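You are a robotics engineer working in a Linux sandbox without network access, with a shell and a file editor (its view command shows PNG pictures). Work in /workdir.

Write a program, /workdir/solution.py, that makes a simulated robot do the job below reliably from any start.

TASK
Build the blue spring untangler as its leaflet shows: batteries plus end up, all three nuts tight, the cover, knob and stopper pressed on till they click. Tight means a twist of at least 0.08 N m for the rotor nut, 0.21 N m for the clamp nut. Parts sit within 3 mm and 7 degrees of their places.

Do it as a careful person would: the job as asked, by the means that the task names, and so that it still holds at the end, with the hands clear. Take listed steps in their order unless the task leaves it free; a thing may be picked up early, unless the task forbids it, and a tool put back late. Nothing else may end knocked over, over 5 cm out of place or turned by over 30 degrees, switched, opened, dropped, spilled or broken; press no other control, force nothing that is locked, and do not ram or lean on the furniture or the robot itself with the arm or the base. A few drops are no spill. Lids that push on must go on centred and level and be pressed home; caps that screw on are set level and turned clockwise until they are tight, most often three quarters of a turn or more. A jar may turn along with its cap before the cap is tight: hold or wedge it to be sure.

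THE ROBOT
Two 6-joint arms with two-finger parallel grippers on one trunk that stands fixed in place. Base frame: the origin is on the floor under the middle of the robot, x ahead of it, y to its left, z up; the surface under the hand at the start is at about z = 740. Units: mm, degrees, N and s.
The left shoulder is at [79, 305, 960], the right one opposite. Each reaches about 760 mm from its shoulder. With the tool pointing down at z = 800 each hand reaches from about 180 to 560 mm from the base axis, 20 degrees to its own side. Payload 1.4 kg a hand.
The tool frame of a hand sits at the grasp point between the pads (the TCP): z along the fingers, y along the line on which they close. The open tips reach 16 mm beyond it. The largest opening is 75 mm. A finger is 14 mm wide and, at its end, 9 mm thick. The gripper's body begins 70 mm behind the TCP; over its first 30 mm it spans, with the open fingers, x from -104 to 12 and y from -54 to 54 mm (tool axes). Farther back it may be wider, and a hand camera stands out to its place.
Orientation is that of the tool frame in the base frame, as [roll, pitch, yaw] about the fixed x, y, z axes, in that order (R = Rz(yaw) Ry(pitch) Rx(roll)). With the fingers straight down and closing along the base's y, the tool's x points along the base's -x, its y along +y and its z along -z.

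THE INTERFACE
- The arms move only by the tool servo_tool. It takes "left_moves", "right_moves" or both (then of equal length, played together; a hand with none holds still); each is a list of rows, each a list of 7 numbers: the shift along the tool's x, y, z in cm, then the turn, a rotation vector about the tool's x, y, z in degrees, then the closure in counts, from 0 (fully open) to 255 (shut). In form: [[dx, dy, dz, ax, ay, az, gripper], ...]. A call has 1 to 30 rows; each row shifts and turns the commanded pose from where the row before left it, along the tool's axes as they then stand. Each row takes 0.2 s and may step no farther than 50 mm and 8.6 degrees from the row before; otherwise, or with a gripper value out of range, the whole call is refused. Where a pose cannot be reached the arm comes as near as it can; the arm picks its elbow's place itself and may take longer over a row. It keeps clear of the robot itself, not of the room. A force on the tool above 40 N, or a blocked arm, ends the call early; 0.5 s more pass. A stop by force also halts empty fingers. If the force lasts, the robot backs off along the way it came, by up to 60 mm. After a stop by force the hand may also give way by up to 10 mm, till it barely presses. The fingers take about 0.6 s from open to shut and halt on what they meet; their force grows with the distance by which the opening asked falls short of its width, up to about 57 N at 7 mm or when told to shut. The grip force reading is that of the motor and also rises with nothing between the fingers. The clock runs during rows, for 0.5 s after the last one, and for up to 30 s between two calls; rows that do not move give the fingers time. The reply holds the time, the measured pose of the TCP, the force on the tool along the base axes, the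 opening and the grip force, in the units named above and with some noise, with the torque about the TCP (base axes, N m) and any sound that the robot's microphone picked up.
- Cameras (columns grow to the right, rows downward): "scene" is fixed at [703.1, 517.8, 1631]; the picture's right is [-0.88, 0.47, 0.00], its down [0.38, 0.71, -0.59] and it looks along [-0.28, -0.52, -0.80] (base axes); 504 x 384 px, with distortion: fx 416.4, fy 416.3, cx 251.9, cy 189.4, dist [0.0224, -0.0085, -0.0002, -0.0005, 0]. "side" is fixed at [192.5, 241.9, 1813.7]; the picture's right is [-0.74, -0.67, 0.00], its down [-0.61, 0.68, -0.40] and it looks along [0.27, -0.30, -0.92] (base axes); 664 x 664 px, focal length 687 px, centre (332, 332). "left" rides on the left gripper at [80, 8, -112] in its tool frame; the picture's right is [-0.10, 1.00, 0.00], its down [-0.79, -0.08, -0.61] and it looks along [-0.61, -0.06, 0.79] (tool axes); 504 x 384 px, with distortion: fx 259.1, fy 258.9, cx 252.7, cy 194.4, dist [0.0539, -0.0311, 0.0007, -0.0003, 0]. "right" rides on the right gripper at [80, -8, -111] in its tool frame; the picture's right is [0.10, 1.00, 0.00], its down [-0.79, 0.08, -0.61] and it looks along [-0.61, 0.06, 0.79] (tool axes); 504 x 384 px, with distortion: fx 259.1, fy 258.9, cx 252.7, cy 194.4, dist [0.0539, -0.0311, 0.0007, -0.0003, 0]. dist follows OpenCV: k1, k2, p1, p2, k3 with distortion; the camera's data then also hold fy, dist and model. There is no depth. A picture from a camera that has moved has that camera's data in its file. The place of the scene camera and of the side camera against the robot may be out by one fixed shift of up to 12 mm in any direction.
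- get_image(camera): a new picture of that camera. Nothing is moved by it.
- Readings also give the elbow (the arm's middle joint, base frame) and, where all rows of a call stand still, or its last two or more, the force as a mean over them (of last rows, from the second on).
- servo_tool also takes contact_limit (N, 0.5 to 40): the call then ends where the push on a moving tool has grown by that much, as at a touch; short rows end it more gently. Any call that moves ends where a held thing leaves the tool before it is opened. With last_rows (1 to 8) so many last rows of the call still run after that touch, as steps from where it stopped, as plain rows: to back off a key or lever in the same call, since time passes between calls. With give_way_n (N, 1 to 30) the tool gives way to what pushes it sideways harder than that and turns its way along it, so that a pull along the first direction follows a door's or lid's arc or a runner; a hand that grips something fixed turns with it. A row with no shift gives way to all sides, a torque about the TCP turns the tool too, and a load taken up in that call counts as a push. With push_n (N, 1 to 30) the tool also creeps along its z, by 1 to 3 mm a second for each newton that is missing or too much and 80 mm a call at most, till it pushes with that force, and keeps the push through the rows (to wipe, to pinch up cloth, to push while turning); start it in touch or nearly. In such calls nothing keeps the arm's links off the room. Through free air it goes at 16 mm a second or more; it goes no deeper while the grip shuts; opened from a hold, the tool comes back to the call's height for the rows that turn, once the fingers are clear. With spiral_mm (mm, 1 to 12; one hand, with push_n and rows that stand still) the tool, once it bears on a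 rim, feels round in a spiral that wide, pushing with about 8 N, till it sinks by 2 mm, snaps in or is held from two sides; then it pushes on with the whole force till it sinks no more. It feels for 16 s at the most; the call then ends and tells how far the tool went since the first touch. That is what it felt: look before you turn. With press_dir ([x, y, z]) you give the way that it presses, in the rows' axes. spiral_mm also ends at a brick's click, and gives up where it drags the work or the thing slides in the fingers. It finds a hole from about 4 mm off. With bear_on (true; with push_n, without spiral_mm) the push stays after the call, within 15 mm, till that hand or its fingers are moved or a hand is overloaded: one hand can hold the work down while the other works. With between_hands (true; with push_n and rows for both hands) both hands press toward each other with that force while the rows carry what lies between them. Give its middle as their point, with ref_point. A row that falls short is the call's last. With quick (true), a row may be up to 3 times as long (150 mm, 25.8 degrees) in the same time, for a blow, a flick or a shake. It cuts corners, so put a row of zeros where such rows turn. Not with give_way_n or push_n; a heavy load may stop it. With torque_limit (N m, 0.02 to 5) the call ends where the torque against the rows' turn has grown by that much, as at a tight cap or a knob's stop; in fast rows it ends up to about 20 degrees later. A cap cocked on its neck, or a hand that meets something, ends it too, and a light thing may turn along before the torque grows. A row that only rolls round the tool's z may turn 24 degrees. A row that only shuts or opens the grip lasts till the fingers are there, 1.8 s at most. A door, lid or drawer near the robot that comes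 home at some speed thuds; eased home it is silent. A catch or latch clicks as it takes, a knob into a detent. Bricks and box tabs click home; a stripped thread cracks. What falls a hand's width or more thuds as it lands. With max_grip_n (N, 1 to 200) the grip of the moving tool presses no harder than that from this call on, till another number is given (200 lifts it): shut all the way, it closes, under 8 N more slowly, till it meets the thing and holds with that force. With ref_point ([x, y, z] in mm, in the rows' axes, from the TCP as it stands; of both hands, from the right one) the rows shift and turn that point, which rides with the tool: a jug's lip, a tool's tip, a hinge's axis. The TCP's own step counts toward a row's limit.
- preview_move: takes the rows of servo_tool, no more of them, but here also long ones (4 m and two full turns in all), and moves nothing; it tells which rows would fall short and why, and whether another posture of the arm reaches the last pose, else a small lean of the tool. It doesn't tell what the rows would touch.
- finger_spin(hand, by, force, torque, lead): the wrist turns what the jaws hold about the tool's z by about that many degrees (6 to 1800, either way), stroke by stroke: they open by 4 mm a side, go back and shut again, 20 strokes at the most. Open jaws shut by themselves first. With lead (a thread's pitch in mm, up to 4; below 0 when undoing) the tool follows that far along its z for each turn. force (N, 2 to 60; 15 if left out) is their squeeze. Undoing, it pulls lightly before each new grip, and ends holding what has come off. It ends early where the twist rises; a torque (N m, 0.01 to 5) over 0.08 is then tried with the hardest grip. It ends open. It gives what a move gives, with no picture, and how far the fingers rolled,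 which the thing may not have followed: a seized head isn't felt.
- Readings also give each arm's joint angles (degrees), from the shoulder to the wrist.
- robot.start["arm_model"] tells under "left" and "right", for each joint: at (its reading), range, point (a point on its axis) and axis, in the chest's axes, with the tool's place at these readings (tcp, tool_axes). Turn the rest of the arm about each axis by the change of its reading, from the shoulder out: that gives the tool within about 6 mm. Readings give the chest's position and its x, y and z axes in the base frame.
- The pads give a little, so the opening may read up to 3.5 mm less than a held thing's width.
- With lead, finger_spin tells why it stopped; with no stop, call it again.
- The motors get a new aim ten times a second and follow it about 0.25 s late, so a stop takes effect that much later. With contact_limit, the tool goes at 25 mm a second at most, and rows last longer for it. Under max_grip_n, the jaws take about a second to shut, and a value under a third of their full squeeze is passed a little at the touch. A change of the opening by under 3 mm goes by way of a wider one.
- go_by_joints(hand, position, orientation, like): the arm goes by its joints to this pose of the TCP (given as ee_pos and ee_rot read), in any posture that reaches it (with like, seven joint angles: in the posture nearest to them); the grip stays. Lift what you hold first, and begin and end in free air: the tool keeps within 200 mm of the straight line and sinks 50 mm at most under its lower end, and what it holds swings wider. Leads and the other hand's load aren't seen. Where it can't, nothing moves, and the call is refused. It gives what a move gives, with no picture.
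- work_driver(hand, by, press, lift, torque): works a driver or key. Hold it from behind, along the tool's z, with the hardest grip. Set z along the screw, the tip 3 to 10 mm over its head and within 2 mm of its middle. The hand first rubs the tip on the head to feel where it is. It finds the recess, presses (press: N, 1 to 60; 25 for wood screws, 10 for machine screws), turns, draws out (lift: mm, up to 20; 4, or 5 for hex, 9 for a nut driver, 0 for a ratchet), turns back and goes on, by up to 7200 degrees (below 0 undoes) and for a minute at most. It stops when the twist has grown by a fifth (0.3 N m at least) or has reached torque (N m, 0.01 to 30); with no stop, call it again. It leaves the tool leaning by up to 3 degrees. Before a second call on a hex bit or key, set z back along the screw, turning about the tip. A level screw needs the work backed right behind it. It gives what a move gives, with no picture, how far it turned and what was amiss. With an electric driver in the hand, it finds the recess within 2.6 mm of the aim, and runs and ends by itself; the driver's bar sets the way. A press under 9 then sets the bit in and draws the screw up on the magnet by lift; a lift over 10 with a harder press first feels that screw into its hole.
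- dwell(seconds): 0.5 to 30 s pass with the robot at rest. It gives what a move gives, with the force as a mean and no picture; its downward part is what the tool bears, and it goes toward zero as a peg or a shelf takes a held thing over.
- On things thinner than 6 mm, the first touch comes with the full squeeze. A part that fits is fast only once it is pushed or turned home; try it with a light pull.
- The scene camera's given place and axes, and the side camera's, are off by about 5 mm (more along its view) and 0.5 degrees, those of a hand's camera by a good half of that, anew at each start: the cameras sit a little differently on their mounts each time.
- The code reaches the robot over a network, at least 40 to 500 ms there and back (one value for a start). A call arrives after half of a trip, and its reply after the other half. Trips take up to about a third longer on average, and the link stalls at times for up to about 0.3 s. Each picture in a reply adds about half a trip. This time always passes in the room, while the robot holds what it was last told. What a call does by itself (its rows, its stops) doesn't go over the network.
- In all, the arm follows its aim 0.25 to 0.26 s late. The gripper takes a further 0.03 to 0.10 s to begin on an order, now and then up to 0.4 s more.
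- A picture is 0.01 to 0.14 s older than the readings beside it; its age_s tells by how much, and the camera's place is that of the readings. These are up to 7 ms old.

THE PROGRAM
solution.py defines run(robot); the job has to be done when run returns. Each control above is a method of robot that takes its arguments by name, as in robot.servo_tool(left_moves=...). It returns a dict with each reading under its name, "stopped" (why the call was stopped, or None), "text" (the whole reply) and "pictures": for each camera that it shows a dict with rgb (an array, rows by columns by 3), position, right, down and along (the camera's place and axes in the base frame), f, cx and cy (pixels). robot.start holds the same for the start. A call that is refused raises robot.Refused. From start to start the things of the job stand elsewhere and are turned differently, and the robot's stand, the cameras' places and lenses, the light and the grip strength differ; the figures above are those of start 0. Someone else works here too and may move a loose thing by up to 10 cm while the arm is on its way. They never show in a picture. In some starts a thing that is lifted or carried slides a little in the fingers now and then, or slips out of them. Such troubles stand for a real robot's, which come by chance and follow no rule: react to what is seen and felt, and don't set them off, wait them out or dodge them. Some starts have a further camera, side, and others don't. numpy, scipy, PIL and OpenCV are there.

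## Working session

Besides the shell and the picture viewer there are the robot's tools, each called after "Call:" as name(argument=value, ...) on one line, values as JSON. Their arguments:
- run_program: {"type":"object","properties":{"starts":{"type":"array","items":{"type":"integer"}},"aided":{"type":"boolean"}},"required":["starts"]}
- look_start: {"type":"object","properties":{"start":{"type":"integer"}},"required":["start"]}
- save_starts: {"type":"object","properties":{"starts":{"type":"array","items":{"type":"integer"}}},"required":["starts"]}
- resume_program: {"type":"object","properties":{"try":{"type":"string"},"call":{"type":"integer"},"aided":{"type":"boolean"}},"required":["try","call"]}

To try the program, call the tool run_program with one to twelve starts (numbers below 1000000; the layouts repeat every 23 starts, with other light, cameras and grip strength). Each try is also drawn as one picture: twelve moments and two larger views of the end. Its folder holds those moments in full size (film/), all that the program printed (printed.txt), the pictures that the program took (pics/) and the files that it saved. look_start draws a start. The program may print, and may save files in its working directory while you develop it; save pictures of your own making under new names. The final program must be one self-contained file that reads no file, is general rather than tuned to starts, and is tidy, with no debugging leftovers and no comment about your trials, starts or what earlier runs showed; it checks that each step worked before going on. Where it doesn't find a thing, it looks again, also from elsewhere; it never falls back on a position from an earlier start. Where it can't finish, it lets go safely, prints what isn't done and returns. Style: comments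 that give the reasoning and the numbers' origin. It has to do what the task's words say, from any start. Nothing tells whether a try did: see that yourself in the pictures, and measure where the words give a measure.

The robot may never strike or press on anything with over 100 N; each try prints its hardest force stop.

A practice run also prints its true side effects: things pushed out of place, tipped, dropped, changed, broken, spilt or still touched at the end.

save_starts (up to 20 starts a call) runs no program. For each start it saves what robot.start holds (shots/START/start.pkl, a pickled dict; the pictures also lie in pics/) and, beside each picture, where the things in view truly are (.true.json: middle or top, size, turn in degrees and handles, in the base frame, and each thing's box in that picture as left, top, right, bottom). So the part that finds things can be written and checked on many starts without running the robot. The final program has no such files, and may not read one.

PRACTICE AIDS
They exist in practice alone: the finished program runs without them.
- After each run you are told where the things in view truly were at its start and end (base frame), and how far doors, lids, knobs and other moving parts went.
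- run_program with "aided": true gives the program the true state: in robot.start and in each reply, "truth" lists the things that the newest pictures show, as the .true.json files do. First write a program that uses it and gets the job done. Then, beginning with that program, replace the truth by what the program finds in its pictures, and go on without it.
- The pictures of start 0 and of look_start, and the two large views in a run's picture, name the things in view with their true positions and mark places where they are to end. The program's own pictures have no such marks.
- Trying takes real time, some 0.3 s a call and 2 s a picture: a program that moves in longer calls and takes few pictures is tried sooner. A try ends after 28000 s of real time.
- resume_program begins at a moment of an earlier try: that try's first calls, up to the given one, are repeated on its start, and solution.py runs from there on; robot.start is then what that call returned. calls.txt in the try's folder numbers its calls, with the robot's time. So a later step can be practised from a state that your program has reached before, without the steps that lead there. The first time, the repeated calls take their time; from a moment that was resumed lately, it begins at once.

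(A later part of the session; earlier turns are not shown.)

```bash
cd /workdir && grep -v "base ok\|settle\|prove\|travel\|park" runs/023_start193/log.txt | cut -c1-200 | sed -n '1,400p' | awk 'NR>20' | head -190; cat lib.py sh.py
```

```text
  42   193s   grip 0 w 24.9 force 27.3
  44   196s     l part ok  sh 0.97 pr 0.91 n 179 d 173 dx [-0.3  0.2 -0.1 -0.2 -0.2  0.1] sd [2.1 1.5 1.5 1.3 1.8 1. ] -> [-211.7   55.4   43.2] lean 0.4 yaw -0.6 | err [-3.3  0.8  1.2] true tilt 1 ya
  44   196s  insert battery 
  46   208s   watch  
  47   213s   align  3.0
  48   213s      r part ok  sh 0.86 pr 0.79 n 78 d 360 dx [-0.4  0.2 -1.7  0.1  0.1 -0. ] sd [2.4 1.7 1.6 0.9 1.4 1.1] -> [ 19.8 102.6  75. ] lean 0.4 yaw 69.9 | err [-2.  -0.2 -0. ] true tilt 1 yaw -
  49   213s      l part ok  sh 0.94 pr 0.88 n 179 d 172 dx [ 0.5 -0.3  0.4 -0.1  0.   0.2] sd [0.9 0.5 0.6 0.6 0.9 1. ] -> [ 19.7 100.6  75.9] lean 0.8 yaw 70.0 | err [-2.3 -1.8  0.9] true tilt 1 yaw 
  50   218s   align  1.5
  51   218s      r part ok  sh 0.88 pr 0.81 n 75 d 370 dx [-0.9 -0.1 -0.4  0.1  0.1 -0.1] sd [1.5 0.7 0.7 0.4 0.4 1. ] -> [ 19.3 100.8  47.3] lean 0.2 yaw 69.8 | err [-1.8 -2.8  0.3] true tilt 1 yaw -
  52   218s      l part ok  sh 1.00 pr 0.93 n 180 d 172 dx [-0.2  0.   0.3  0.2  0.3  0.2] sd [0.4 0.3 0.4 0.3 0.4 1. ] -> [ 18.7 101.2  47.5] lean 0.6 yaw 70.0 | err [-2.5 -2.1  0.5] true tilt 1 yaw 
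  55   225s      r part ok  sh 0.84 pr 0.78 n 73 d 369 dx [-1.8 -0.  -0.3  0.   0.  -0.2] sd [1.9 0.6 0.5 0.3 0.3 1. ] -> [ 19.6 100.9  48. ] lean 0.0 yaw 69.9 | err [-1.8 -3.6  1. ] true tilt 0 yaw -
  56   225s      l part ok  sh 0.96 pr 0.90 n 180 d 172 dx [-0.1 -0.   0.2  0.   0.2  0.1] sd [0.3 0.2 0.3 0.2 0.3 1. ] -> [ 19.  102.5  48. ] lean 0.1 yaw 70.2 | err [-2.4 -1.9  0. ] true tilt 0 yaw 
  57   230s   bear    [ 20.6 101.4  32.4] lean 0.1 yaw 70.3 w 24.9 F [1.4, -0.6, -0.8]
  58   234s   bear   [ 20.5 101.3   9.8] lean 0.2 yaw 70.1 w 24.9 F [-2.7, 0.4, 2.8]
  58   234s  let_go 41.2
  60   236s   grip 41 w 41.2 force 0.1
  61   240s  confirm battery left
  62   240s     r part ok  sh 0.88 pr 0.83 n 56 d 387 dx [ 0.1  0.  -0.1  0.4 -0.7 -0. ] sd [1.5 1.5 2.  2.  2.  0.1] -> [ 20.9 101.5  10.3] lean 0.7 yaw 70.1 | err [-1.4 -2.3  0.3] true tilt 0 yaw -1
  63   240s     l part ok  sh 0.92 pr 0.88 n 116 d 221 dx [ 0.7  0.5  0.7  0.2 -0.4  0. ] sd [1.4 1.3 0.9 1.6 1.6 0.2] -> [ 20.8 102.2  10.7] lean 1.1 yaw 70.1 | err [-1.8 -1.6  0.7] true tilt 0 yaw -
  63   240s STEP 1 battery cpu 109
  63   240s do battery
  63   240s  inspect battery
  67   256s  plan battery battery battery left cost 5 3/35>-20/35 open 41/35 tcp [-4.  0. 53.] final True cpu 123
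  67   256s  take battery 
  70   268s     l part ok  sh 0.93 pr 0.85 n 181 d 196 dx [ 1.4 -1.6  0.6  0.1  0.1 -0. ] sd [2.7 2.6 0.9 0.5 0.5 0.2] -> [-82.9 275.2   0.3] lean 0.1 yaw 2.9 | err [-1.   0.4  0.3] true tilt 0 yaw 17
  72   272s     l part ok  sh 0.98 pr 0.89 n 166 d 179 dx [ 0.1 -0.1 -0.2 -0.   0.1 -0. ] sd [0.8 0.6 0.6 0.3 0.4 0.1] -> [-82.6 274.9   0.1] lean 0.1 yaw 2.9 | err [-0.7  0.1  0.1] true tilt 0 yaw 17
  75   278s     l part ok  sh 0.99 pr 0.93 n 158 d 167 dx [-0.1 -0.  -0.2  0.   0.1  0. ] sd [0.7 0.5 0.5 0.3 0.3 0.1] -> [-82.4 274.8   0. ] lean 0.2 yaw 2.9 | err [-0.6 -0.   0. ] true tilt 0 yaw 17
  76   280s   grip 0 w 24.6 force 26.5
  77   285s     text: stopped in row 14 (left hand): the held thing left the tool; the commanded pose is now the measured one []
  77   285s     key: stopped in row 14 (left hand) the held thing left the tool; the commanded pose is now the measured one
  77   285s   SETBACK the left arm was stopped: stopped in row 14 (left hand): the held thing left the tool; the commanded pose is now the measured one
  77   285s  recover
  80   292s   SETBACK the battery has slipped from the fingers
  82   295s   search  
 121   430s  inspect battery
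 125   446s  plan battery battery battery left cost 16 6/-20>-100/63 open 41/41 tcp [-8.  0. 43.] final False cpu 194
 125   446s    aside left cost 16 6/-20>-100/63 open 41/41 tcp [-8.  0. 43.] [-229.5  -66.8    1.4]
 125   446s  shift_aside battery 
 125   446s   take battery 
 128   466s      l part ok  sh 0.69 pr 0.66 n 134 d 182 dx [-1.8  1.8  2.   0.1  0.1  0.2] sd [0.9 2.7 2.6 2.  0.5 0.5] -> [-142.3  267.6   13.4] lean 90.0 yaw 143.4 | err [9.9 5.1 0.4] true tilt 90 y
 130   470s      l part ok  sh 0.62 pr 0.58 n 156 d 157 dx [-1.4  0.1 -0.3  0.1  0.1  0.2] sd [0.8 0.6 0.5 0.7 0.5 0.5] -> [-142.   267.8   13.9] lean 90.1 yaw 147.3 | err [9.9 5.2 0.8] true tilt 90 y
 132   473s      l part ok  sh 0.57 pr 0.52 n 174 d 139 dx [-1.9  0.8  0.   0.1  0.   0.1] sd [0.7 0.6 0.4 0.4 0.5 0.5] -> [-141.8  268.1   14.5] lean 90.1 yaw 147.5 | err [10.   5.4  1.4] true tilt 9
 133   476s    grip 0 w 24.5 force 26.2
 135   479s      l part ok  sh 0.83 pr 0.80 n 163 d 141 dx [ 0.6  0.4 -0.1  0.6 -0.8 -0. ] sd [2.1 0.9 1.5 1.  2.  1. ] -> [-139.9  269.    55.9] lean 89.2 yaw 13.9 | err [9.9 4.1 1.3] true tilt 90 ya
 135   479s   set_down  41.2
 138   491s      l part ok  sh 0.85 pr 0.83 n 163 d 141 dx [ 0.1  0.1 -0.1  0.1  0.7  0.1] sd [1.7 0.3 1.1 0.5 2.  1. ] -> [-231.3  -65.5   43.7] lean 9.0 yaw -99.7 | err [-2.4  0.7 13.4] true tilt 17
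 143   504s    bear   [-226.4  -72.1   11.2] lean 5.4 yaw -100.6 w 24.5 F [-2.0, 0.4, 4.5]
 143   504s    let_go 41.2
 145   507s     grip 41 w 40.6 force 0.1
 146   510s  inspect battery
 152   542s  plan battery battery battery right cost 1 47/10>2/10 open 41/41 tcp [-0.6  0.8 31. ] final False cpu 231
 152   542s    aside right cost 1 47/10>2/10 open 41/41 tcp [-0.6  0.8 31. ] [ -84.7 -357.1   50. ]
 152   542s  shift_aside battery 
 152   542s   take battery 
 156   573s      r part ok  sh 0.94 pr 0.82 n 141 d 169 dx [ 1.2 -2.3 -1.4  0.3  0.4 -0. ] sd [2.6 2.6 0.9 0.5 0.5 0.2] -> [-227.3  -72.6   50.5] lean 179.7 yaw 176.7 | err [-4.5 -0.7  0.5] true tilt 
 158   577s      r part ok  sh 0.93 pr 0.82 n 176 d 130 dx [-0.   0.3  0.  -0.1  0.1  0. ] sd [0.8 0.7 0.8 0.5 0.4 0.2] -> [-227.3  -72.8   50.4] lean 179.7 yaw 176.7 | err [-4.6 -0.7  0.4] true tilt 
 161   583s      r part ok  sh 0.84 pr 0.75 n 193 d 119 dx [ 0.4  0.6  0.  -0.2  0.2 -0.1] sd [1.1 1.  0.6 0.4 0.4 0.3] -> [-227.3  -72.8   50.4] lean 179.6 yaw 176.7 | err [-4.6 -0.6  0.4] true tilt 
 162   585s    grip 0 w 25.3 force 27.1
 164   589s      r part ok  sh 0.90 pr 0.77 n 146 d 120 dx [-0.9  0.7  0.4  0.6  0.7  0.1] sd [1.3 1.5 1.5 1.7 1.5 1. ] -> [-226.8  -72.7   94.7] lean 178.5 yaw 176.6 | err [-3.4 -2.   0.7] true tilt 
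 164   589s   set_down  41.2
 166   596s      r base BAD sh 0.74 pr 0.62 n 19 d 454 dx [-1.3 -0.9 -3.4 -0.4  0.1  0.1] sd [2.2 1.7 1.9 0.3 0.3 0.3]
 166   596s      r part ok  sh 0.98 pr 0.88 n 154 d 119 dx [ 0.7 -0.3 -0.3 -0.5 -0.9  0.2] sd [1.  1.3 1.1 1.6 1.2 1. ] -> [ -85.  -355.7  125.6] lean 179.2 yaw 131.6 | err [-2.6 -1.  -1.4] true tilt 
 168   602s    bear   [ -86.3 -356.9   48.7] lean 179.6 yaw 132.0 w 25.3 F [-0.4, 0.8, -1.0]
 168   602s    let_go 41.2
 170   605s     grip 41 w 41.4 force 0.1
 171   609s  inspect battery
 175   620s  plan battery battery battery right cost 1 -3/10>-3/10 open 41/41 tcp [-1.  0. 31.] final False cpu 261
 175   620s    aside right cost 1 -3/10>-3/10 open 41/41 tcp [-1.  0. 31.] [ -84.7 -357.2   50. ]
 175   620s  shift_aside battery 
 175   620s   take battery 
 178   647s      r base BAD sh 0.82 pr 0.75 n 11 d 460 dx [-5.   1.2 -1.2 -0.1  0.2  0.5] sd [2.6 1.6 2.2 0.3 0.3 0.3]
 178   647s      r part ok  sh 0.90 pr 0.80 n 127 d 196 dx [ 0.2 -1.5  0.2  0.2  0.1  0. ] sd [2.9 2.8 1.2 0.6 0.6 0.3] -> [ -87.7 -356.3   49.9] lean 179.8 yaw 177.2 | err [-3.6 -1.6 -0.1] true tilt 
 180   652s      r part ok  sh 0.88 pr 0.79 n 177 d 130 dx [-0.6  0.8  1.3  0.3 -0.  -0. ] sd [1.1 1.4 1.  0.4 0.5 0.3] -> [ -87.3 -355.9   49.6] lean 179.7 yaw 177.2 | err [-3.2 -1.3 -0.4] true tilt 
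 183   658s      r part ok  sh 0.97 pr 0.85 n 196 d 118 dx [-0.2  0.3  0.4  0.   0.  -0. ] sd [0.7 1.  0.6 0.3 0.5 0.3] -> [ -87.2 -355.8   49.5] lean 179.7 yaw 177.2 | err [-3.1 -1.2 -0.5] true tilt 
 184   660s    grip 0 w 25.4 force 26.4
 186   664s      r part ok  sh 0.99 pr 0.87 n 154 d 119 dx [-0.8  0.2 -0.1  0.3 -0.  -0. ] sd [1.9 0.7 1.5 1.  2.  1. ] -> [ -87.6 -355.    92.9] lean 179.5 yaw 177.2 | err [-2.6 -0.4 -1.1] true tilt 
 186   664s   set_down  41.2
 188   668s      r part ok  sh 0.99 pr 0.86 n 153 d 118 dx [ 0.2 -0.  -0.  -0.  -0.3 -0.1] sd [1.6 0.3 1.1 0.5 1.8 1. ] -> [ -87.  -358.   123.5] lean 179.9 yaw 177.1 | err [-2.9 -2.3 -0.5] true tilt 
 190   675s    bear   [ -84.2 -357.7   49.4] lean 180.0 yaw 177.4 w 25.1 F [0.3, -0.1, -0.8]
 190   675s    let_go 41.2
 192   677s     grip 41 w 41.2 force 0.1
 193   681s  inspect battery
 197   693s  plan battery battery battery right cost 1 -0/10>-0/10 open 41/41 tcp [-1.  0. 31.] final False cpu 280
 197   693s    aside right cost 1 -0/10>-0/10 open 41/41 tcp [-1.  0. 31.] [ -84.7 -357.2   50. ]
 197   693s  shift_aside battery 
 197   693s   take battery 
 200   711s      r base BAD sh 0.63 pr 0.57 n 19 d 464 dx [-0.6 -1.4 -3.7 -0.4  0.2  0. ] sd [2.8 1.8 2.1 0.3 0.3 0.3]
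 200   711s      r part ok  sh 0.91 pr 0.81 n 127 d 196 dx [ 1.  -1.4  0.3  0.2  0.1  0. ] sd [2.9 2.9 1.2 0.6 0.6 0.3] -> [ -84.8 -357.8   49.9] lean 179.9 yaw 179.5 | err [-3.7 -2.1 -0.1] true tilt 
 202   716s      r part ok  sh 0.92 pr 0.80 n 176 d 131 dx [-0.7  0.6  1.1  0.3 -0.  -0. ] sd [1.1 1.5 1.  0.4 0.5 0.3] -> [ -84.4 -357.5   49.6] lean 179.7 yaw 179.5 | err [-3.3 -1.9 -0.4] true tilt 
 205   722s      r part ok  sh 0.95 pr 0.85 n 195 d 119 dx [-0.2  1.7  0.3 -0.   0.1 -0.2] sd [0.7 1.3 0.6 0.3 0.5 0.3] -> [ -84.2 -357.2   49.5] lean 179.7 yaw 179.5 | err [-3.2 -1.6 -0.5] true tilt 
 206   724s    grip 0 w 25.2 force 27.0
 208   728s      r part ok  sh 0.99 pr 0.87 n 154 d 120 dx [-0.3  0.3  0.1  0.4  0.2 -0. ] sd [1.9 0.7 1.5 1.  2.  1. ] -> [ -85.4 -358.    91. ] lean 179.1 yaw 179.5 | err [-2.6 -2.5 -1. ] true tilt 
 208   728s   set_down  41.2
 210   733s      r part ok  sh 0.99 pr 0.87 n 153 d 119 dx [ 0.1  0.1 -0.   0.  -0.1 -0. ] sd [1.6 0.3 1.1 0.5 1.9 1. ] -> [ -85.6 -356.5  125. ] lean 179.8 yaw 179.4 | err [-2.6 -1.9 -1. ] true tilt 
 212   739s    bear   [ -86.3 -357.5   49.1] lean 179.3 yaw 180.0 w 25.2 F [0.9, 0.0, -1.2]
 212   739s    let_go 41.2
 214   741s     grip 41 w 41.4 force 0.1
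 215   746s  inspect battery
 217   750s     r base BAD sh 0.78 pr 0.68 n 9 d 464 dx [-1.3  0.3 -1.1 -0.1  0.1  0.1] sd [2.1 1.7 1.9 0.3 0.3 0.3]
 219   757s  plan battery battery battery right cost 1 2/10>2/10 open 41/41 tcp [-1.  0. 31.] final False cpu 298
 219   757s    aside right cost 1 2/10>2/10 open 41/41 tcp [-1.  0. 31.] [ -84.7 -357.2   50. ]
 219   757s  shift_aside battery 
 219   757s   take battery 
 222   775s      r part ok  sh 0.87 pr 0.77 n 127 d 197 dx [ 0.4  0.1 -0.  -0.1  0.2  0. ] sd [2.7 2.7 1.  0.5 0.6 0.2] -> [ -87.2 -356.4   50. ] lean 179.9 yaw -178.0 | err [-3.3 -0.7  0. ] true tilt
 224   780s      r part ok  sh 0.86 pr 0.80 n 178 d 129 dx [-0.6 -0.1  1.1  0.3 -0.1  0. ] sd [1.  1.4 0.9 0.4 0.5 0.3] -> [ -86.9 -356.3   49.7] lean 179.8 yaw -178.0 | err [-3.  -0.8 -0.3] true tilt
 226   784s      r part ok  sh 0.95 pr 0.84 n 195 d 119 dx [-0.1  0.6  0.1 -0.1  0.  -0.1] sd [0.7 1.4 0.6 0.3 0.5 0.3] -> [ -86.8 -356.3   49.6] lean 179.8 yaw -178.0 | err [-2.9 -0.7 -0.4] true tilt
 227   786s    grip 0 w 25.1 force 27.1
 229   790s      r part ok  sh 0.99 pr 0.86 n 143 d 119 dx [-0.2  0.3  0.3  0.5  0.4 -0.1] sd [1.9 0.7 1.5 1.  2.  1. ] -> [ -88.  -356.7   93.3] lean 178.9 yaw -178.1 | err [-2.4 -0.4 -0.7] true tilt
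 229   790s   set_down  41.2
 231   794s      r base BAD sh 0.68 pr 0.60 n 19 d 456 dx [ 0.8 -1.6 -1.8 -0.2  0.1 -0.2] sd [2.2 1.9 1.8 0.3 0.3 0.3]
 231   794s      r part ok  sh 1.00 pr 0.88 n 124 d 120 dx [-0.4 -0.1  0.2 -0.1  0.4 -0. ] sd [1.6 0.4 1.1 0.5 1.9 1. ] -> [ -84.1 -358.1  123.6] lean 179.5 yaw -177.9 | err [-2.4 -1.4 -1.4] true tilt
 233   800s    bear   [ -86.2 -356.4   49. ] lean 179.6 yaw -177.8 w 25.0 F [1.6, 0.3, -1.1]
 233   800s    let_go 41.2
 235   802s     grip 41 w 41.2 force 0.0
 236   807s  inspect battery
 238   812s     r base BAD sh 1.00 pr 0.86 n 10 d 463 dx [-2.6  1.4 -1.1 -0.1  0.1  0.3] sd [2.2 1.8 1.9 0.3 0.3 0.3]
 240   819s  plan battery battery battery right cost 1 -1/10>-1/10 open 41/41 tcp [-1.  -0.2 31. ] final False cpu 317
 240   819s    aside right cost 1 -1/10>-1/10 open 41/41 tcp [-1.  -0.2 31. ] [ -84.5 -357.1   50. ]
 240   819s  shift_aside battery 
 240   819s   take battery 
 243   838s      r base BAD sh 0.67 pr 0.60 n 12 d 464 dx [-0.5  0.6  0.8  0.1 -0.   0.1] sd [2.7 1.7 2.1 0.3 0.3 0.3]
 243   838s      r part ok  sh 0.93 pr 0.82 n 127 d 197 dx [ 1.2 -0.5  0.2  0.1  0.1  0. ] sd [2.9 2.9 1.1 0.6 0.6 0.3] -> [ -87.3 -357.6   49.9] lean 179.9 yaw -171.4 | err [-3.4 -2.  -0.1] true tilt
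 245   843s      r part ok  sh 0.94 pr 0.82 n 177 d 131 dx [-0.9  0.5  1.   0.2  0.  -0. ] sd [1.1 1.7 1.  0.4 0.5 0.3] -> [ -86.8 -357.3   49.6] lean 179.8 yaw -171.4 | err [-2.9 -1.8 -0.4] true tilt
 247   846s      r part ok  sh 0.98 pr 0.86 n 195 d 119 dx [-0.3  1.2 -0.  -0.   0.1 -0.1] sd [0.7 1.1 0.6 0.3 0.5 0.3] -> [ -86.7 -357.1   49.6] lean 179.8 yaw -171.4 | err [-2.8 -1.6 -0.4] true tilt
 248   849s    grip 0 w 24.8 force 27.0
 250   852s      r part ok  sh 0.99 pr 0.89 n 117 d 120 dx [-0.5 -0.1  0.6  0.   0.7 -0. ] sd [1.8 0.7 1.5 1.  2.  1. ] -> [ -87.4 -358.3   91.6] lean 178.7 yaw -171.8 | err [-2.  -1.9 -0.4] true tilt
 250   852s   set_down  41.2
 252   857s      r part ok  sh 0.99 pr 0.88 n 115 d 120 dx [-0.2 -0.   0.1  0.   0.2 -0. ] sd [1.6 0.5 1.1 0.6 1.9 1. ] -> [ -85.8 -357.9  123.5] lean 179.2 yaw -171.2 | err [-2.3 -1.3 -1.5] true tilt
 254   863s    bear   [ -86.  -356.2   48.6] lean 179.3 yaw -171.2 w 24.8 F [-0.8, -0.3, -0.2]
 254   863s    let_go 41.2
 256   865s     grip 41 w 40.7 force 0.0
 257   870s  inspect battery
 261   882s  plan battery battery battery right cost 1 -2/10>-2/10 open 41/41 tcp [-1.  0. 31.] final False cpu 343
 261   882s    aside right cost 1 -2/10>-2/10 open 41/41 tcp [-1.  0. 31.] [ -84.5 -357.1   50. ]
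 261   882s  shift_aside battery 
 261   882s   take battery 
 264   908s      r part ok  sh 0.89 pr 0.80 n 128 d 195 dx [-1.4 -2.   0.3  0.  -0.  -0. ] sd [2.7 2.7 1.  0.5 0.6 0.2] -> [ -85.7 -356.8   49.9] lean 179.9 yaw 178.2 | err [-1.8 -2.1 -0.1] true tilt 
 266   913s      r part ok  sh 0.89 pr 0.79 n 176 d 131 dx [-0.1  1.3  1.1  0.2 -0.  -0.1] sd [1.  1.5 0.9 0.4 0.5 0.3] -> [ -85.5 -356.6   49.6] lean 179.8 yaw 178.2 | err [-1.7 -2.  -0.4] true tilt 
 270   922s      r part ok  sh 0.96 pr 0.84 n 196 d 118 dx [ 0.3  1.3  0.2 -0.  -0.  -0.2] sd [0.7 1.5 0.7 0.3 0.5 0.3] -> [ -85.6 -356.5   49.5] lean 179.8 yaw 178.2 | err [-1.7 -1.9 -0.5] true tilt 
 271   924s    grip 0 w 24.8 force 26.6
 273   927s      r part ok  sh 0.99 pr 0.88 n 128 d 118 dx [-0.2  0.   0.1 -0.   0.5 -0. ] sd [1.9 0.7 1.5 1.  2.  1. ] -> [ -88.8 -355.9   92. ] lean 178.9 yaw 177.7 | err [-1.4 -1.2 -1. ] true tilt 
 273   927s   set_down  41.2
 275   931s      r part ok  sh 0.99 pr 0.87 n 131 d 119 dx [-0.1  0.1  0.   0.1  0.1 -0. ] sd [1.6 0.4 1.1 0.6 1.9 1. ] -> [ -84.  -356.2  124. ] lean 179.8 yaw 178.3 | err [-2.2 -1.6 -1. ] true tilt 
 277   938s    bear   [ -84.6 -356.6   49.3] lean 179.7 yaw 178.5 w 24.8 F [3.2, -0.3, -0.8]
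 277   938s    let_go 41.2
 279   940s     grip 41 w 41.1 force 0.0
 280   944s  inspect battery
 284   955s  plan battery battery battery right cost 1 2/10>2/10 open 41/41 tcp [-1.  0. 31.] final False cpu 363
 284   955s    aside right cost 1 2/10>2/10 open 41/41 tcp [-1.  0. 31.] [ -84.5 -357.3   50. ]
 284   955s  shift_aside battery 
 284   955s   take battery 
 287   973s      r part ok  sh 0.89 pr 0.80 n 127 d 196 dx [ 0.4  0.6 -0.  -0.   0.1  0. ] sd [2.7 2.6 1.  0.5 0.6 0.2] -> [ -85.2 -355.4   50. ] lean 179.9 yaw -178.4 | err [-2.4 -0.6  0. ] true tilt
 289   978s      r part ok  sh 0.90 pr 0.81 n 178 d 130 dx [-0.1  0.5  0.9  0.2 -0.  -0.1] sd [1.  1.7 0.9 0.4 0.5 0.3] -> [ -85.1 -355.3   49.7] lean 179.9 yaw -178.4 | err [-2.3 -0.5 -0.3] true tilt
 292   984s      r part ok  sh 0.97 pr 0.86 n 198 d 118 dx [-0.1  0.5 -0.   0.  -0.  -0.1] sd [0.7 1.2 0.6 0.3 0.5 0.3] -> [ -85.1 -355.3   49.7] lean 179.9 yaw -178.4 | err [-2.2 -0.5 -0.3] true tilt
 293   986s    grip 0 w 25.3 force 26.9
 295   990s      r part ok  sh 0.99 pr 0.86 n 143 d 118 dx [-0.3  0.3  0.2  0.5  0.5 -0. ] sd [1.9 0.7 1.5 1.  2.  1. ] -> [ -86.  -354.6   93. ] lean 179.0 yaw -178.3 | err [-2.4 -0.2 -1. ] true tilt
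 295   990s   set_down  41.2
 297   993s      r base BAD sh 0.90 pr 0.77 n 10 d 454 dx [-0.4 -0.5 -1.6 -0.2  0.1  0. ] sd [2.2 1.8 1.8 0.3 0.3 0.3]
 297   993s      r part ok  sh 0.99 pr 0.86 n 152 d 118 dx [ 0.   0.  -0.  -0.1 -0.  -0.1] sd [1.6 0.3 1.1 0.5 1.9 1. ] -> [ -84.3 -357.3  123.6] lean 179.9 yaw -178.4 | err [-2.5 -1.5 -1.4] true tilt
 299  1000s    bear   [ -86.1 -356.9   48.9] lean 179.6 yaw -178.1 w 24.9 F [0.9, 0.1, 1.9]
 299  1000s    let_go 41.2
 301  1002s     grip 41 w 40.9 force 0.1
 302  1006s  inspect battery
 306  1018s  plan battery battery battery right cost 1 5/10>50/10 open 41/41 tcp [-1.   0.2 31. ] final False cpu 381
 306  1018s    aside right cost 1 5/10>50/10 open 41/41 tcp [-1.   0.2 31. ] [-229.4  -69.8   50. ]
 306  1018s  shift_aside battery 
 306  1018s   take battery 
 309  1035s      r part ok  sh 0.93 pr 0.83 n 126 d 196 dx [ 0.9 -1.1  0.  -0.   0.1  0. ] sd [2.7 2.7 1.  0.5 0.6 0.2] -> [ -86.3 -357.2   50. ] lean 179.9 yaw 174.8 | err [-2.6 -1.4 -0. ] true tilt 
 311  1040s      r part ok  sh 0.88 pr 0.79 n 179 d 129 dx [-0.3  0.5  0.8  0.1 -0.  -0. ] sd [1.  1.1 0.9 0.4 0.5 0.3] -> [ -86.1 -357.    49.7] lean 179.9 yaw 174.8 | err [-2.3 -1.3 -0.3] true tilt 
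 313  1044s      r part ok  sh 0.95 pr 0.83 n 197 d 118 dx [ 0.2 -0.4  0.2 -0.  -0.1  0. ] sd [0.7 1.5 0.6 0.3 0.5 0.3] -> [ -86.1 -357.    49.7] lean 179.9 yaw 174.8 | err [-2.4 -1.3 -0.3] true tilt 
 314  1046s    grip 0 w 25.2 force 26.2
 316  1049s      r base BAD sh 0.67 pr 0.59 n 15 d 446 dx [ 0.5 -0.5 -0.4 -0.   0.  -0.1] sd [2.2 2.  1.7 0.2 0.3 0.3]
 316  1049s      r part ok  sh 0.99 pr 0.86 n 158 d 118 dx [-0.   0.1 -0.   0.1  0.  -0. ] sd [1.8 0.7 1.5 1.  2.  1. ] -> [ -88.  -356.3   92.7] lean 179.3 yaw 174.7 | err [-2.6 -0.5 -0.3] true tilt 
 316  1049s   set_down  41.2
 318  1056s      r part ok  sh 0.90 pr 0.79 n 158 d 118 dx [-0.4  0.   0.1 -0.   0.6  0. ] sd [1.5 0.5 1.1 0.6 1.8 1. ] -> [-230.   -70.8  124.9] lean 179.3 yaw -140.3 | err [-3.5 -1.8  2.9] true tilt
 320  1063s    bear   [-227.9  -69.    52.3] lean 179.7 yaw -139.8 w 25.2 F [-0.8, -0.5, -0.9]
 320  1063s    let_go 41.2
 322  1065s     grip 41 w 41.2 force 0.0
 323  1070s  inspect battery
 329  1099s  plan battery battery battery right cost 1 51/10>51/10 open 41/41 tcp [-0.6  0.8 31. ] final False cpu 412
 329  1099s    aside right cost 1 51/10>51/10 open 41/41 tcp [-0.6  0.8 31. ] [-229.3  -69.4   50. ]
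 329  1099s  shift_aside battery 
 329  1099s   take battery 
 332  1122s      r part ok  sh 0.90 pr 0.80 n 141 d 171 dx [ 0.5 -2.2 -1.8  0.4  0.3 -0. ] sd [2.6 2.6 0.9 0.5 0.5 0.1] -> [-230.1  -68.1   50.7] lean 179.7 yaw -179.1 | err [-5.4 -1.2  0.7] true tilt
 334  1126s      r part ok  sh 0.93 pr 0.80 n 179 d 127 dx [ 0.  -0.4 -0.  -0.2  0.2 -0. ] sd [0.8 0.7 0.8 0.5 0.4 0.1] -> [-230.1  -68.5   50.6] lean 179.7 yaw -179.1 | err [-5.5 -1.4  0.6] true tilt
 338  1134s      r part ok  sh 0.83 pr 0.74 n 193 d 119 dx [-0.5  0.  -0.1 -0.1  0.1 -0. ] sd [0.6 0.6 0.5 0.4 0.3 0.1] -> [-230.   -68.6   50.5] lean 179.7 yaw -179.1 | err [-5.4 -1.4  0.5] true tilt
 339  1137s    grip 0 w 25.4 force 26.9
 341  1140s      r part ok  sh 0.89 pr 0.77 n 148 d 121 dx [-0.6  0.8  0.7  1.   0.6  0. ] sd [1.3 1.5 1.5 1.7 1.5 1. ] -> [-230.1  -69.1   94. ] lean 178.2 yaw -179.4 | err [-4.9 -1.5  1. ] true tilt
 341  1140s   set_down  41.2
 343  1145s      r part ok  sh 0.90 pr 0.79 n 152 d 121 dx [-0.3  0.3  0.1  0.4  0.4  0. ] sd [1.  1.3 1.1 1.6 1.2 1. ] -> [-228.4  -68.8  124.5] lean 179.3 yaw -179.2 | err [-3.7 -1.8  1.5] true tilt
import glob,json,pickle,sys
for f in sorted(glob.glob('/workdir/src/*.py')): exec(open(f).read())
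np.set_printoptions(precision=1,suppress=True,linewidth=200)
def loads(path):
    out=[]
    with open(path,'rb') as f:
        while True:
            try: out.append(pickle.load(f))
            except EOFError: return out
def pictures(run):
    return sorted(glob.glob(f'/workdir/runs/{run}/pics/*.png'),key=lambda p:int(p.split('/')[-1].split('_')[0]))
def picture(path):
    d=json.load(open(path[:-4]+'.json')); d['rgb']=cv2.imread(path)[...,::-1].copy(); return d
def records(run):
    """per picture: dict(view with .place, call, hand, focus, width, q)"""
    P=[p for p in pictures(run) if not p.split('/')[-1].startswith('000')]; out={}
    for call,pic,hand,name,good,place,focus,width,q in loads(f'/workdir/runs/{run}/views.pkl'):
        out[pic]=dict(call=call,pic=pic,hand=hand,place=place,focus=focus,width=width,q=q,path=P[pic-1],good=good,name=name)
    return [out[k] for k in sorted(out)]
def viewof(r):
    v=View(picture(r['path'])); v.place=r['place']; v.T=up(740)@v.place; return v
def lens(run,hand):
    d=picture(f'/workdir/runs/{run}/pics/000_{hand}.png'); return None
def crop(v,mesh,T,S=260,pad=8,others=None,both=True):
    uv=v.pixel(move(T,mesh.V));c=(uv.min(0)+uv.max(0))/2;r=np.ptp(uv,axis=0).max()/2+pad;k=S/2/r
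    M=np.array([[-k,0,S/2+k*c[0]],[0,-k,S/2+k*c[1]]]);im=cv2.warpAffine((255*(v.rgb/255.)**.65).astype('uint8')[...,::-1].copy(),M,(S,S),flags=cv2.INTER_CUBIC);o=im.copy()
    e=Edges(v,mesh,T,others,1.5)
    for p,w in zip(v.pixel(move(T,e.P))@M[:,:2].T+M[:,2],e.sign): cv2.circle(o,tuple((p*16).astype(int)),12,(0,255,0) if w==0 else (0,0,255),-1,cv2.LINE_AA,4)
    return np.hstack([im,o]) if both else o
def sheet(ims,n):
    ims=ims+[ims[0]*0]*(-len(ims)%n);cv2.imwrite('/workdir/v/a.png',np.vstack([np.hstack(ims[i:i+n]) for i in range(0,len(ims),n)]))
LENS={'left':pose(np.c_[[-.10,1,0],[-.79,-.08,-.61],[-.61,-.06,.79]],[80,8,-112]),'right':pose(np.c_[[.10,1,0],[-.79,.08,-.61],[-.61,.06,.79]],[80,-8,-111])}
for h in LENS:
    u,_,w=np.linalg.svd(LENS[h][:3,:3]); LENS[h][:3,:3]=u@w
def state(path):
    class Loader(pickle.Unpickler):
        def persistent_load(s,p): return None if p=='robot' else globals()[p[6:]] if p.startswith('class ') else {k.name:k for k in globals().values() if isinstance(k,Kind)}[p]
    return Loader(open(path,'rb')).load()[0]
def rebuilt(j,run,calls=None):
    """prepared views for these calls, with job j's base"""
    out=[]
    for r in records(run):
        if calls is None or r['call'] in calls:
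            v=View(picture(r['path'])); v.T=j.belief.base()@r['place']; a=j.arms[r['hand']=='right']; a.q,a.width=r['q'],r['width']
            o=j.other(a); keep=o.q; o.q=j.parking(o)
            v.arm,v.q,v.call=a,r['q'],r['call']; out.append(j.prepare(v)); o.q=keep
    return out
import sys,cv2,glob,numpy as np
fs=[f for a in sys.argv[2:] for f in sorted(glob.glob(a))];n=int(sys.argv[1]);ims=[cv2.imread(f) for f in fs]
S=min(1560//n,max(max(i.shape[:2]) for i in ims))
ims=[cv2.resize(i,None,fx=S/max(i.shape[:2]),fy=S/max(i.shape[:2]),interpolation=cv2.INTER_AREA) if max(i.shape[:2])>S else i for i in ims]
for f,i in zip(fs,ims): cv2.putText(i,f.split('/')[-1][:-4],(2,12),0,.45,(255,255,0))
h=max(i.shape[0] for i in ims);w=max(i.shape[1] for i in ims)
ims=[cv2.copyMakeBorder(i,0,h-i.shape[0],0,w-i.shape[1],0) for i in ims];ims+=[ims[0]*0]*(-len(ims)%n)
cv2.imwrite('/workdir/v/a.png',np.vstack([np.hstack(ims[i:i+n]) for i in range(0,len(ims),n)]))
```

```bash
cd /workdir && grep -H "slipped\|not where it was" runs/01[5-9]*/printed.txt runs/02*/printed.txt | cut -c6-; ls runs/023_start193/fits | sed -n 20,60p | tr '\n' ' '; grep -n "prove" runs/023_start193/log.txt | awk -F: '$1>95' | head -30 | cut -c1-200; python3 sh.py 3 runs/023_start193/fits/012[89]_part.jpg runs/023_start193/fits/013[0-9]_part.jpg runs/023_start193/fits/0156_part.jpg
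```

```text
016_start64/printed.txt:the clamp nut is not where it was
016_start64/printed.txt:the clamp nut is not where it was
016_start73/printed.txt:the spacer is not where it was
016_start73/printed.txt:the spacer is not where it was
016_start73/printed.txt:the spacer is not where it was
016_start73/printed.txt:the spacer is not where it was
016_start76/printed.txt:the base is not where it was
016_start77/printed.txt:the spacer is not where it was
016_start77/printed.txt:the spacer is not where it was
016_start77/printed.txt:the rotor nut is not where it was
016_start77/printed.txt:the rotor nut is not where it was
017_start113/printed.txt:the cup is not where it was
017_start92/printed.txt:the spacer is not where it was
018_start122/printed.txt:the cup has slipped from the fingers
018_start136/printed.txt:the battery has slipped from the fingers
018_start136/printed.txt:the peg has slipped from the fingers
021_start146/printed.txt:the battery has slipped from the fingers
021_start146/printed.txt:the spacer has slipped from the fingers
021_start149/printed.txt:Setback: the cup is not where it was
021_start149/printed.txt:Setback: the plate is not where it was
021_start157/printed.txt:Setback: the battery is not where it was
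021_start157/printed.txt:the battery has slipped from the fingers
021_start157/printed.txt:the plate has slipped from the fingers
022_start164/printed.txt:the speed knob has slipped from the fingers
022_start167/printed.txt:the peg has slipped from the fingers
022_start173/printed.txt:Setback: the speed knob is not where it was
022_start173/printed.txt:Setback: the speed knob is not where it was
022_start173/printed.txt:Setback: the speed knob is not where it was
022_start173/printed.txt:Setback: the speed knob is not where it was
022_start173/printed.txt:Setback: the speed knob is not where it was
022_start183/printed.txt:the battery has slipped from the fingers
023_start193/printed.txt:the battery has slipped from the fingers
023_start195/printed.txt:Setback: the plate is not where it was
023_start203/printed.txt:the battery has slipped from the fingers
0044_part.jpg 0048_part.jpg 0049_part.jpg 0051_part.jpg 0052_part.jpg 0055_part.jpg 0056_part.jpg 0062_part.jpg 0063_part.jpg 0070_part.jpg 0072_part.jpg 0075_part.jpg 0128_part.jpg 0130_part.jpg 0132_part.jpg 0135_part.jpg 0138_part.jpg 0156_part.jpg 0158_part.jpg 0161_part.jpg 0164_part.jpg 0166_base.jpg 0166_part.jpg 0178_base.jpg 0178_part.jpg 0180_part.jpg 0183_part.jpg 0186_part.jpg 0188_part.jpg 0200_base.jpg 0200_part.jpg 0202_part.jpg 0205_part.jpg 0208_part.jpg 0210_part.jpg 0217_base.jpg 0222_part.jpg 0224_part.jpg 0226_part.jpg 0229_part.jpg 0231_base.jpg 122:  67   256s     prove battery 0.87 [-84.5 277.    1.2] lean 0.5 yaw 2.9 | err [-2.1  1.7  1.2] true tilt 0 yaw 177
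178: 121   430s      prove battery 0.53 [-139.9  268.2   15. ] lean 93.0 yaw -172.7 | err [12.6  4.9  0.7] true tilt 90 yaw -174
217: 152   542s     prove battery 0.86 [-226.1  -70.3   52.2] lean 179.1 yaw 176.7 | err [-3.4  1.3  2.2] true tilt 180 yaw 119
249: 175   620s     prove battery 0.83 [ -87.  -355.    49.9] lean 178.9 yaw 177.2 | err [-3.4 -0.5 -0.1] true tilt 180 yaw 74
250: 175   620s     prove chute 0.75 [-120.1 -237.     9.2] lean 1.5 yaw 4.4 | err [-1.7 -1.8 -0.1] true tilt 0 yaw 4
278: 197   693s     prove battery 0.82 [ -83.7 -356.7   48.8] lean 179.2 yaw 179.5 | err [-2.9 -1.1 -1.2] true tilt 180 yaw 79
307: 219   757s     prove battery 0.82 [ -86.5 -356.4   48.7] lean 179.2 yaw -178.0 | err [-2.8 -0.7 -1.3] true tilt 180 yaw 79
337: 240   819s     prove battery 0.80 [ -86.1 -357.    48.8] lean 179.3 yaw -171.4 | err [-2.5 -1.4 -1.2] true tilt 180 yaw 84
366: 261   882s     prove battery 0.81 [ -86.3 -355.    50.2] lean 179.1 yaw 178.2 | err [-2.9 -0.3  0.2] true tilt 180 yaw 85
395: 284   955s     prove battery 0.81 [ -84.6 -355.9   48.6] lean 179.3 yaw -178.4 | err [-1.9 -1.1 -1.4] true tilt 180 yaw 85
425: 306  1018s     prove battery 0.81 [ -85.2 -356.3   49. ] lean 179.2 yaw 174.8 | err [-1.7 -0.4 -1. ] true tilt 180 yaw 86
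459: 329  1099s     prove battery 0.81 [-229.8  -66.1   52.2] lean 179.7 yaw -179.1 | err [-5.   0.7  2.2] true tilt 180 yaw 131
495: 354  1190s     prove battery 0.84 [-228.3  -66.6   51.6] lean 179.4 yaw 179.8 | err [-3.6  0.6  1.6] true tilt 180 yaw 132
```

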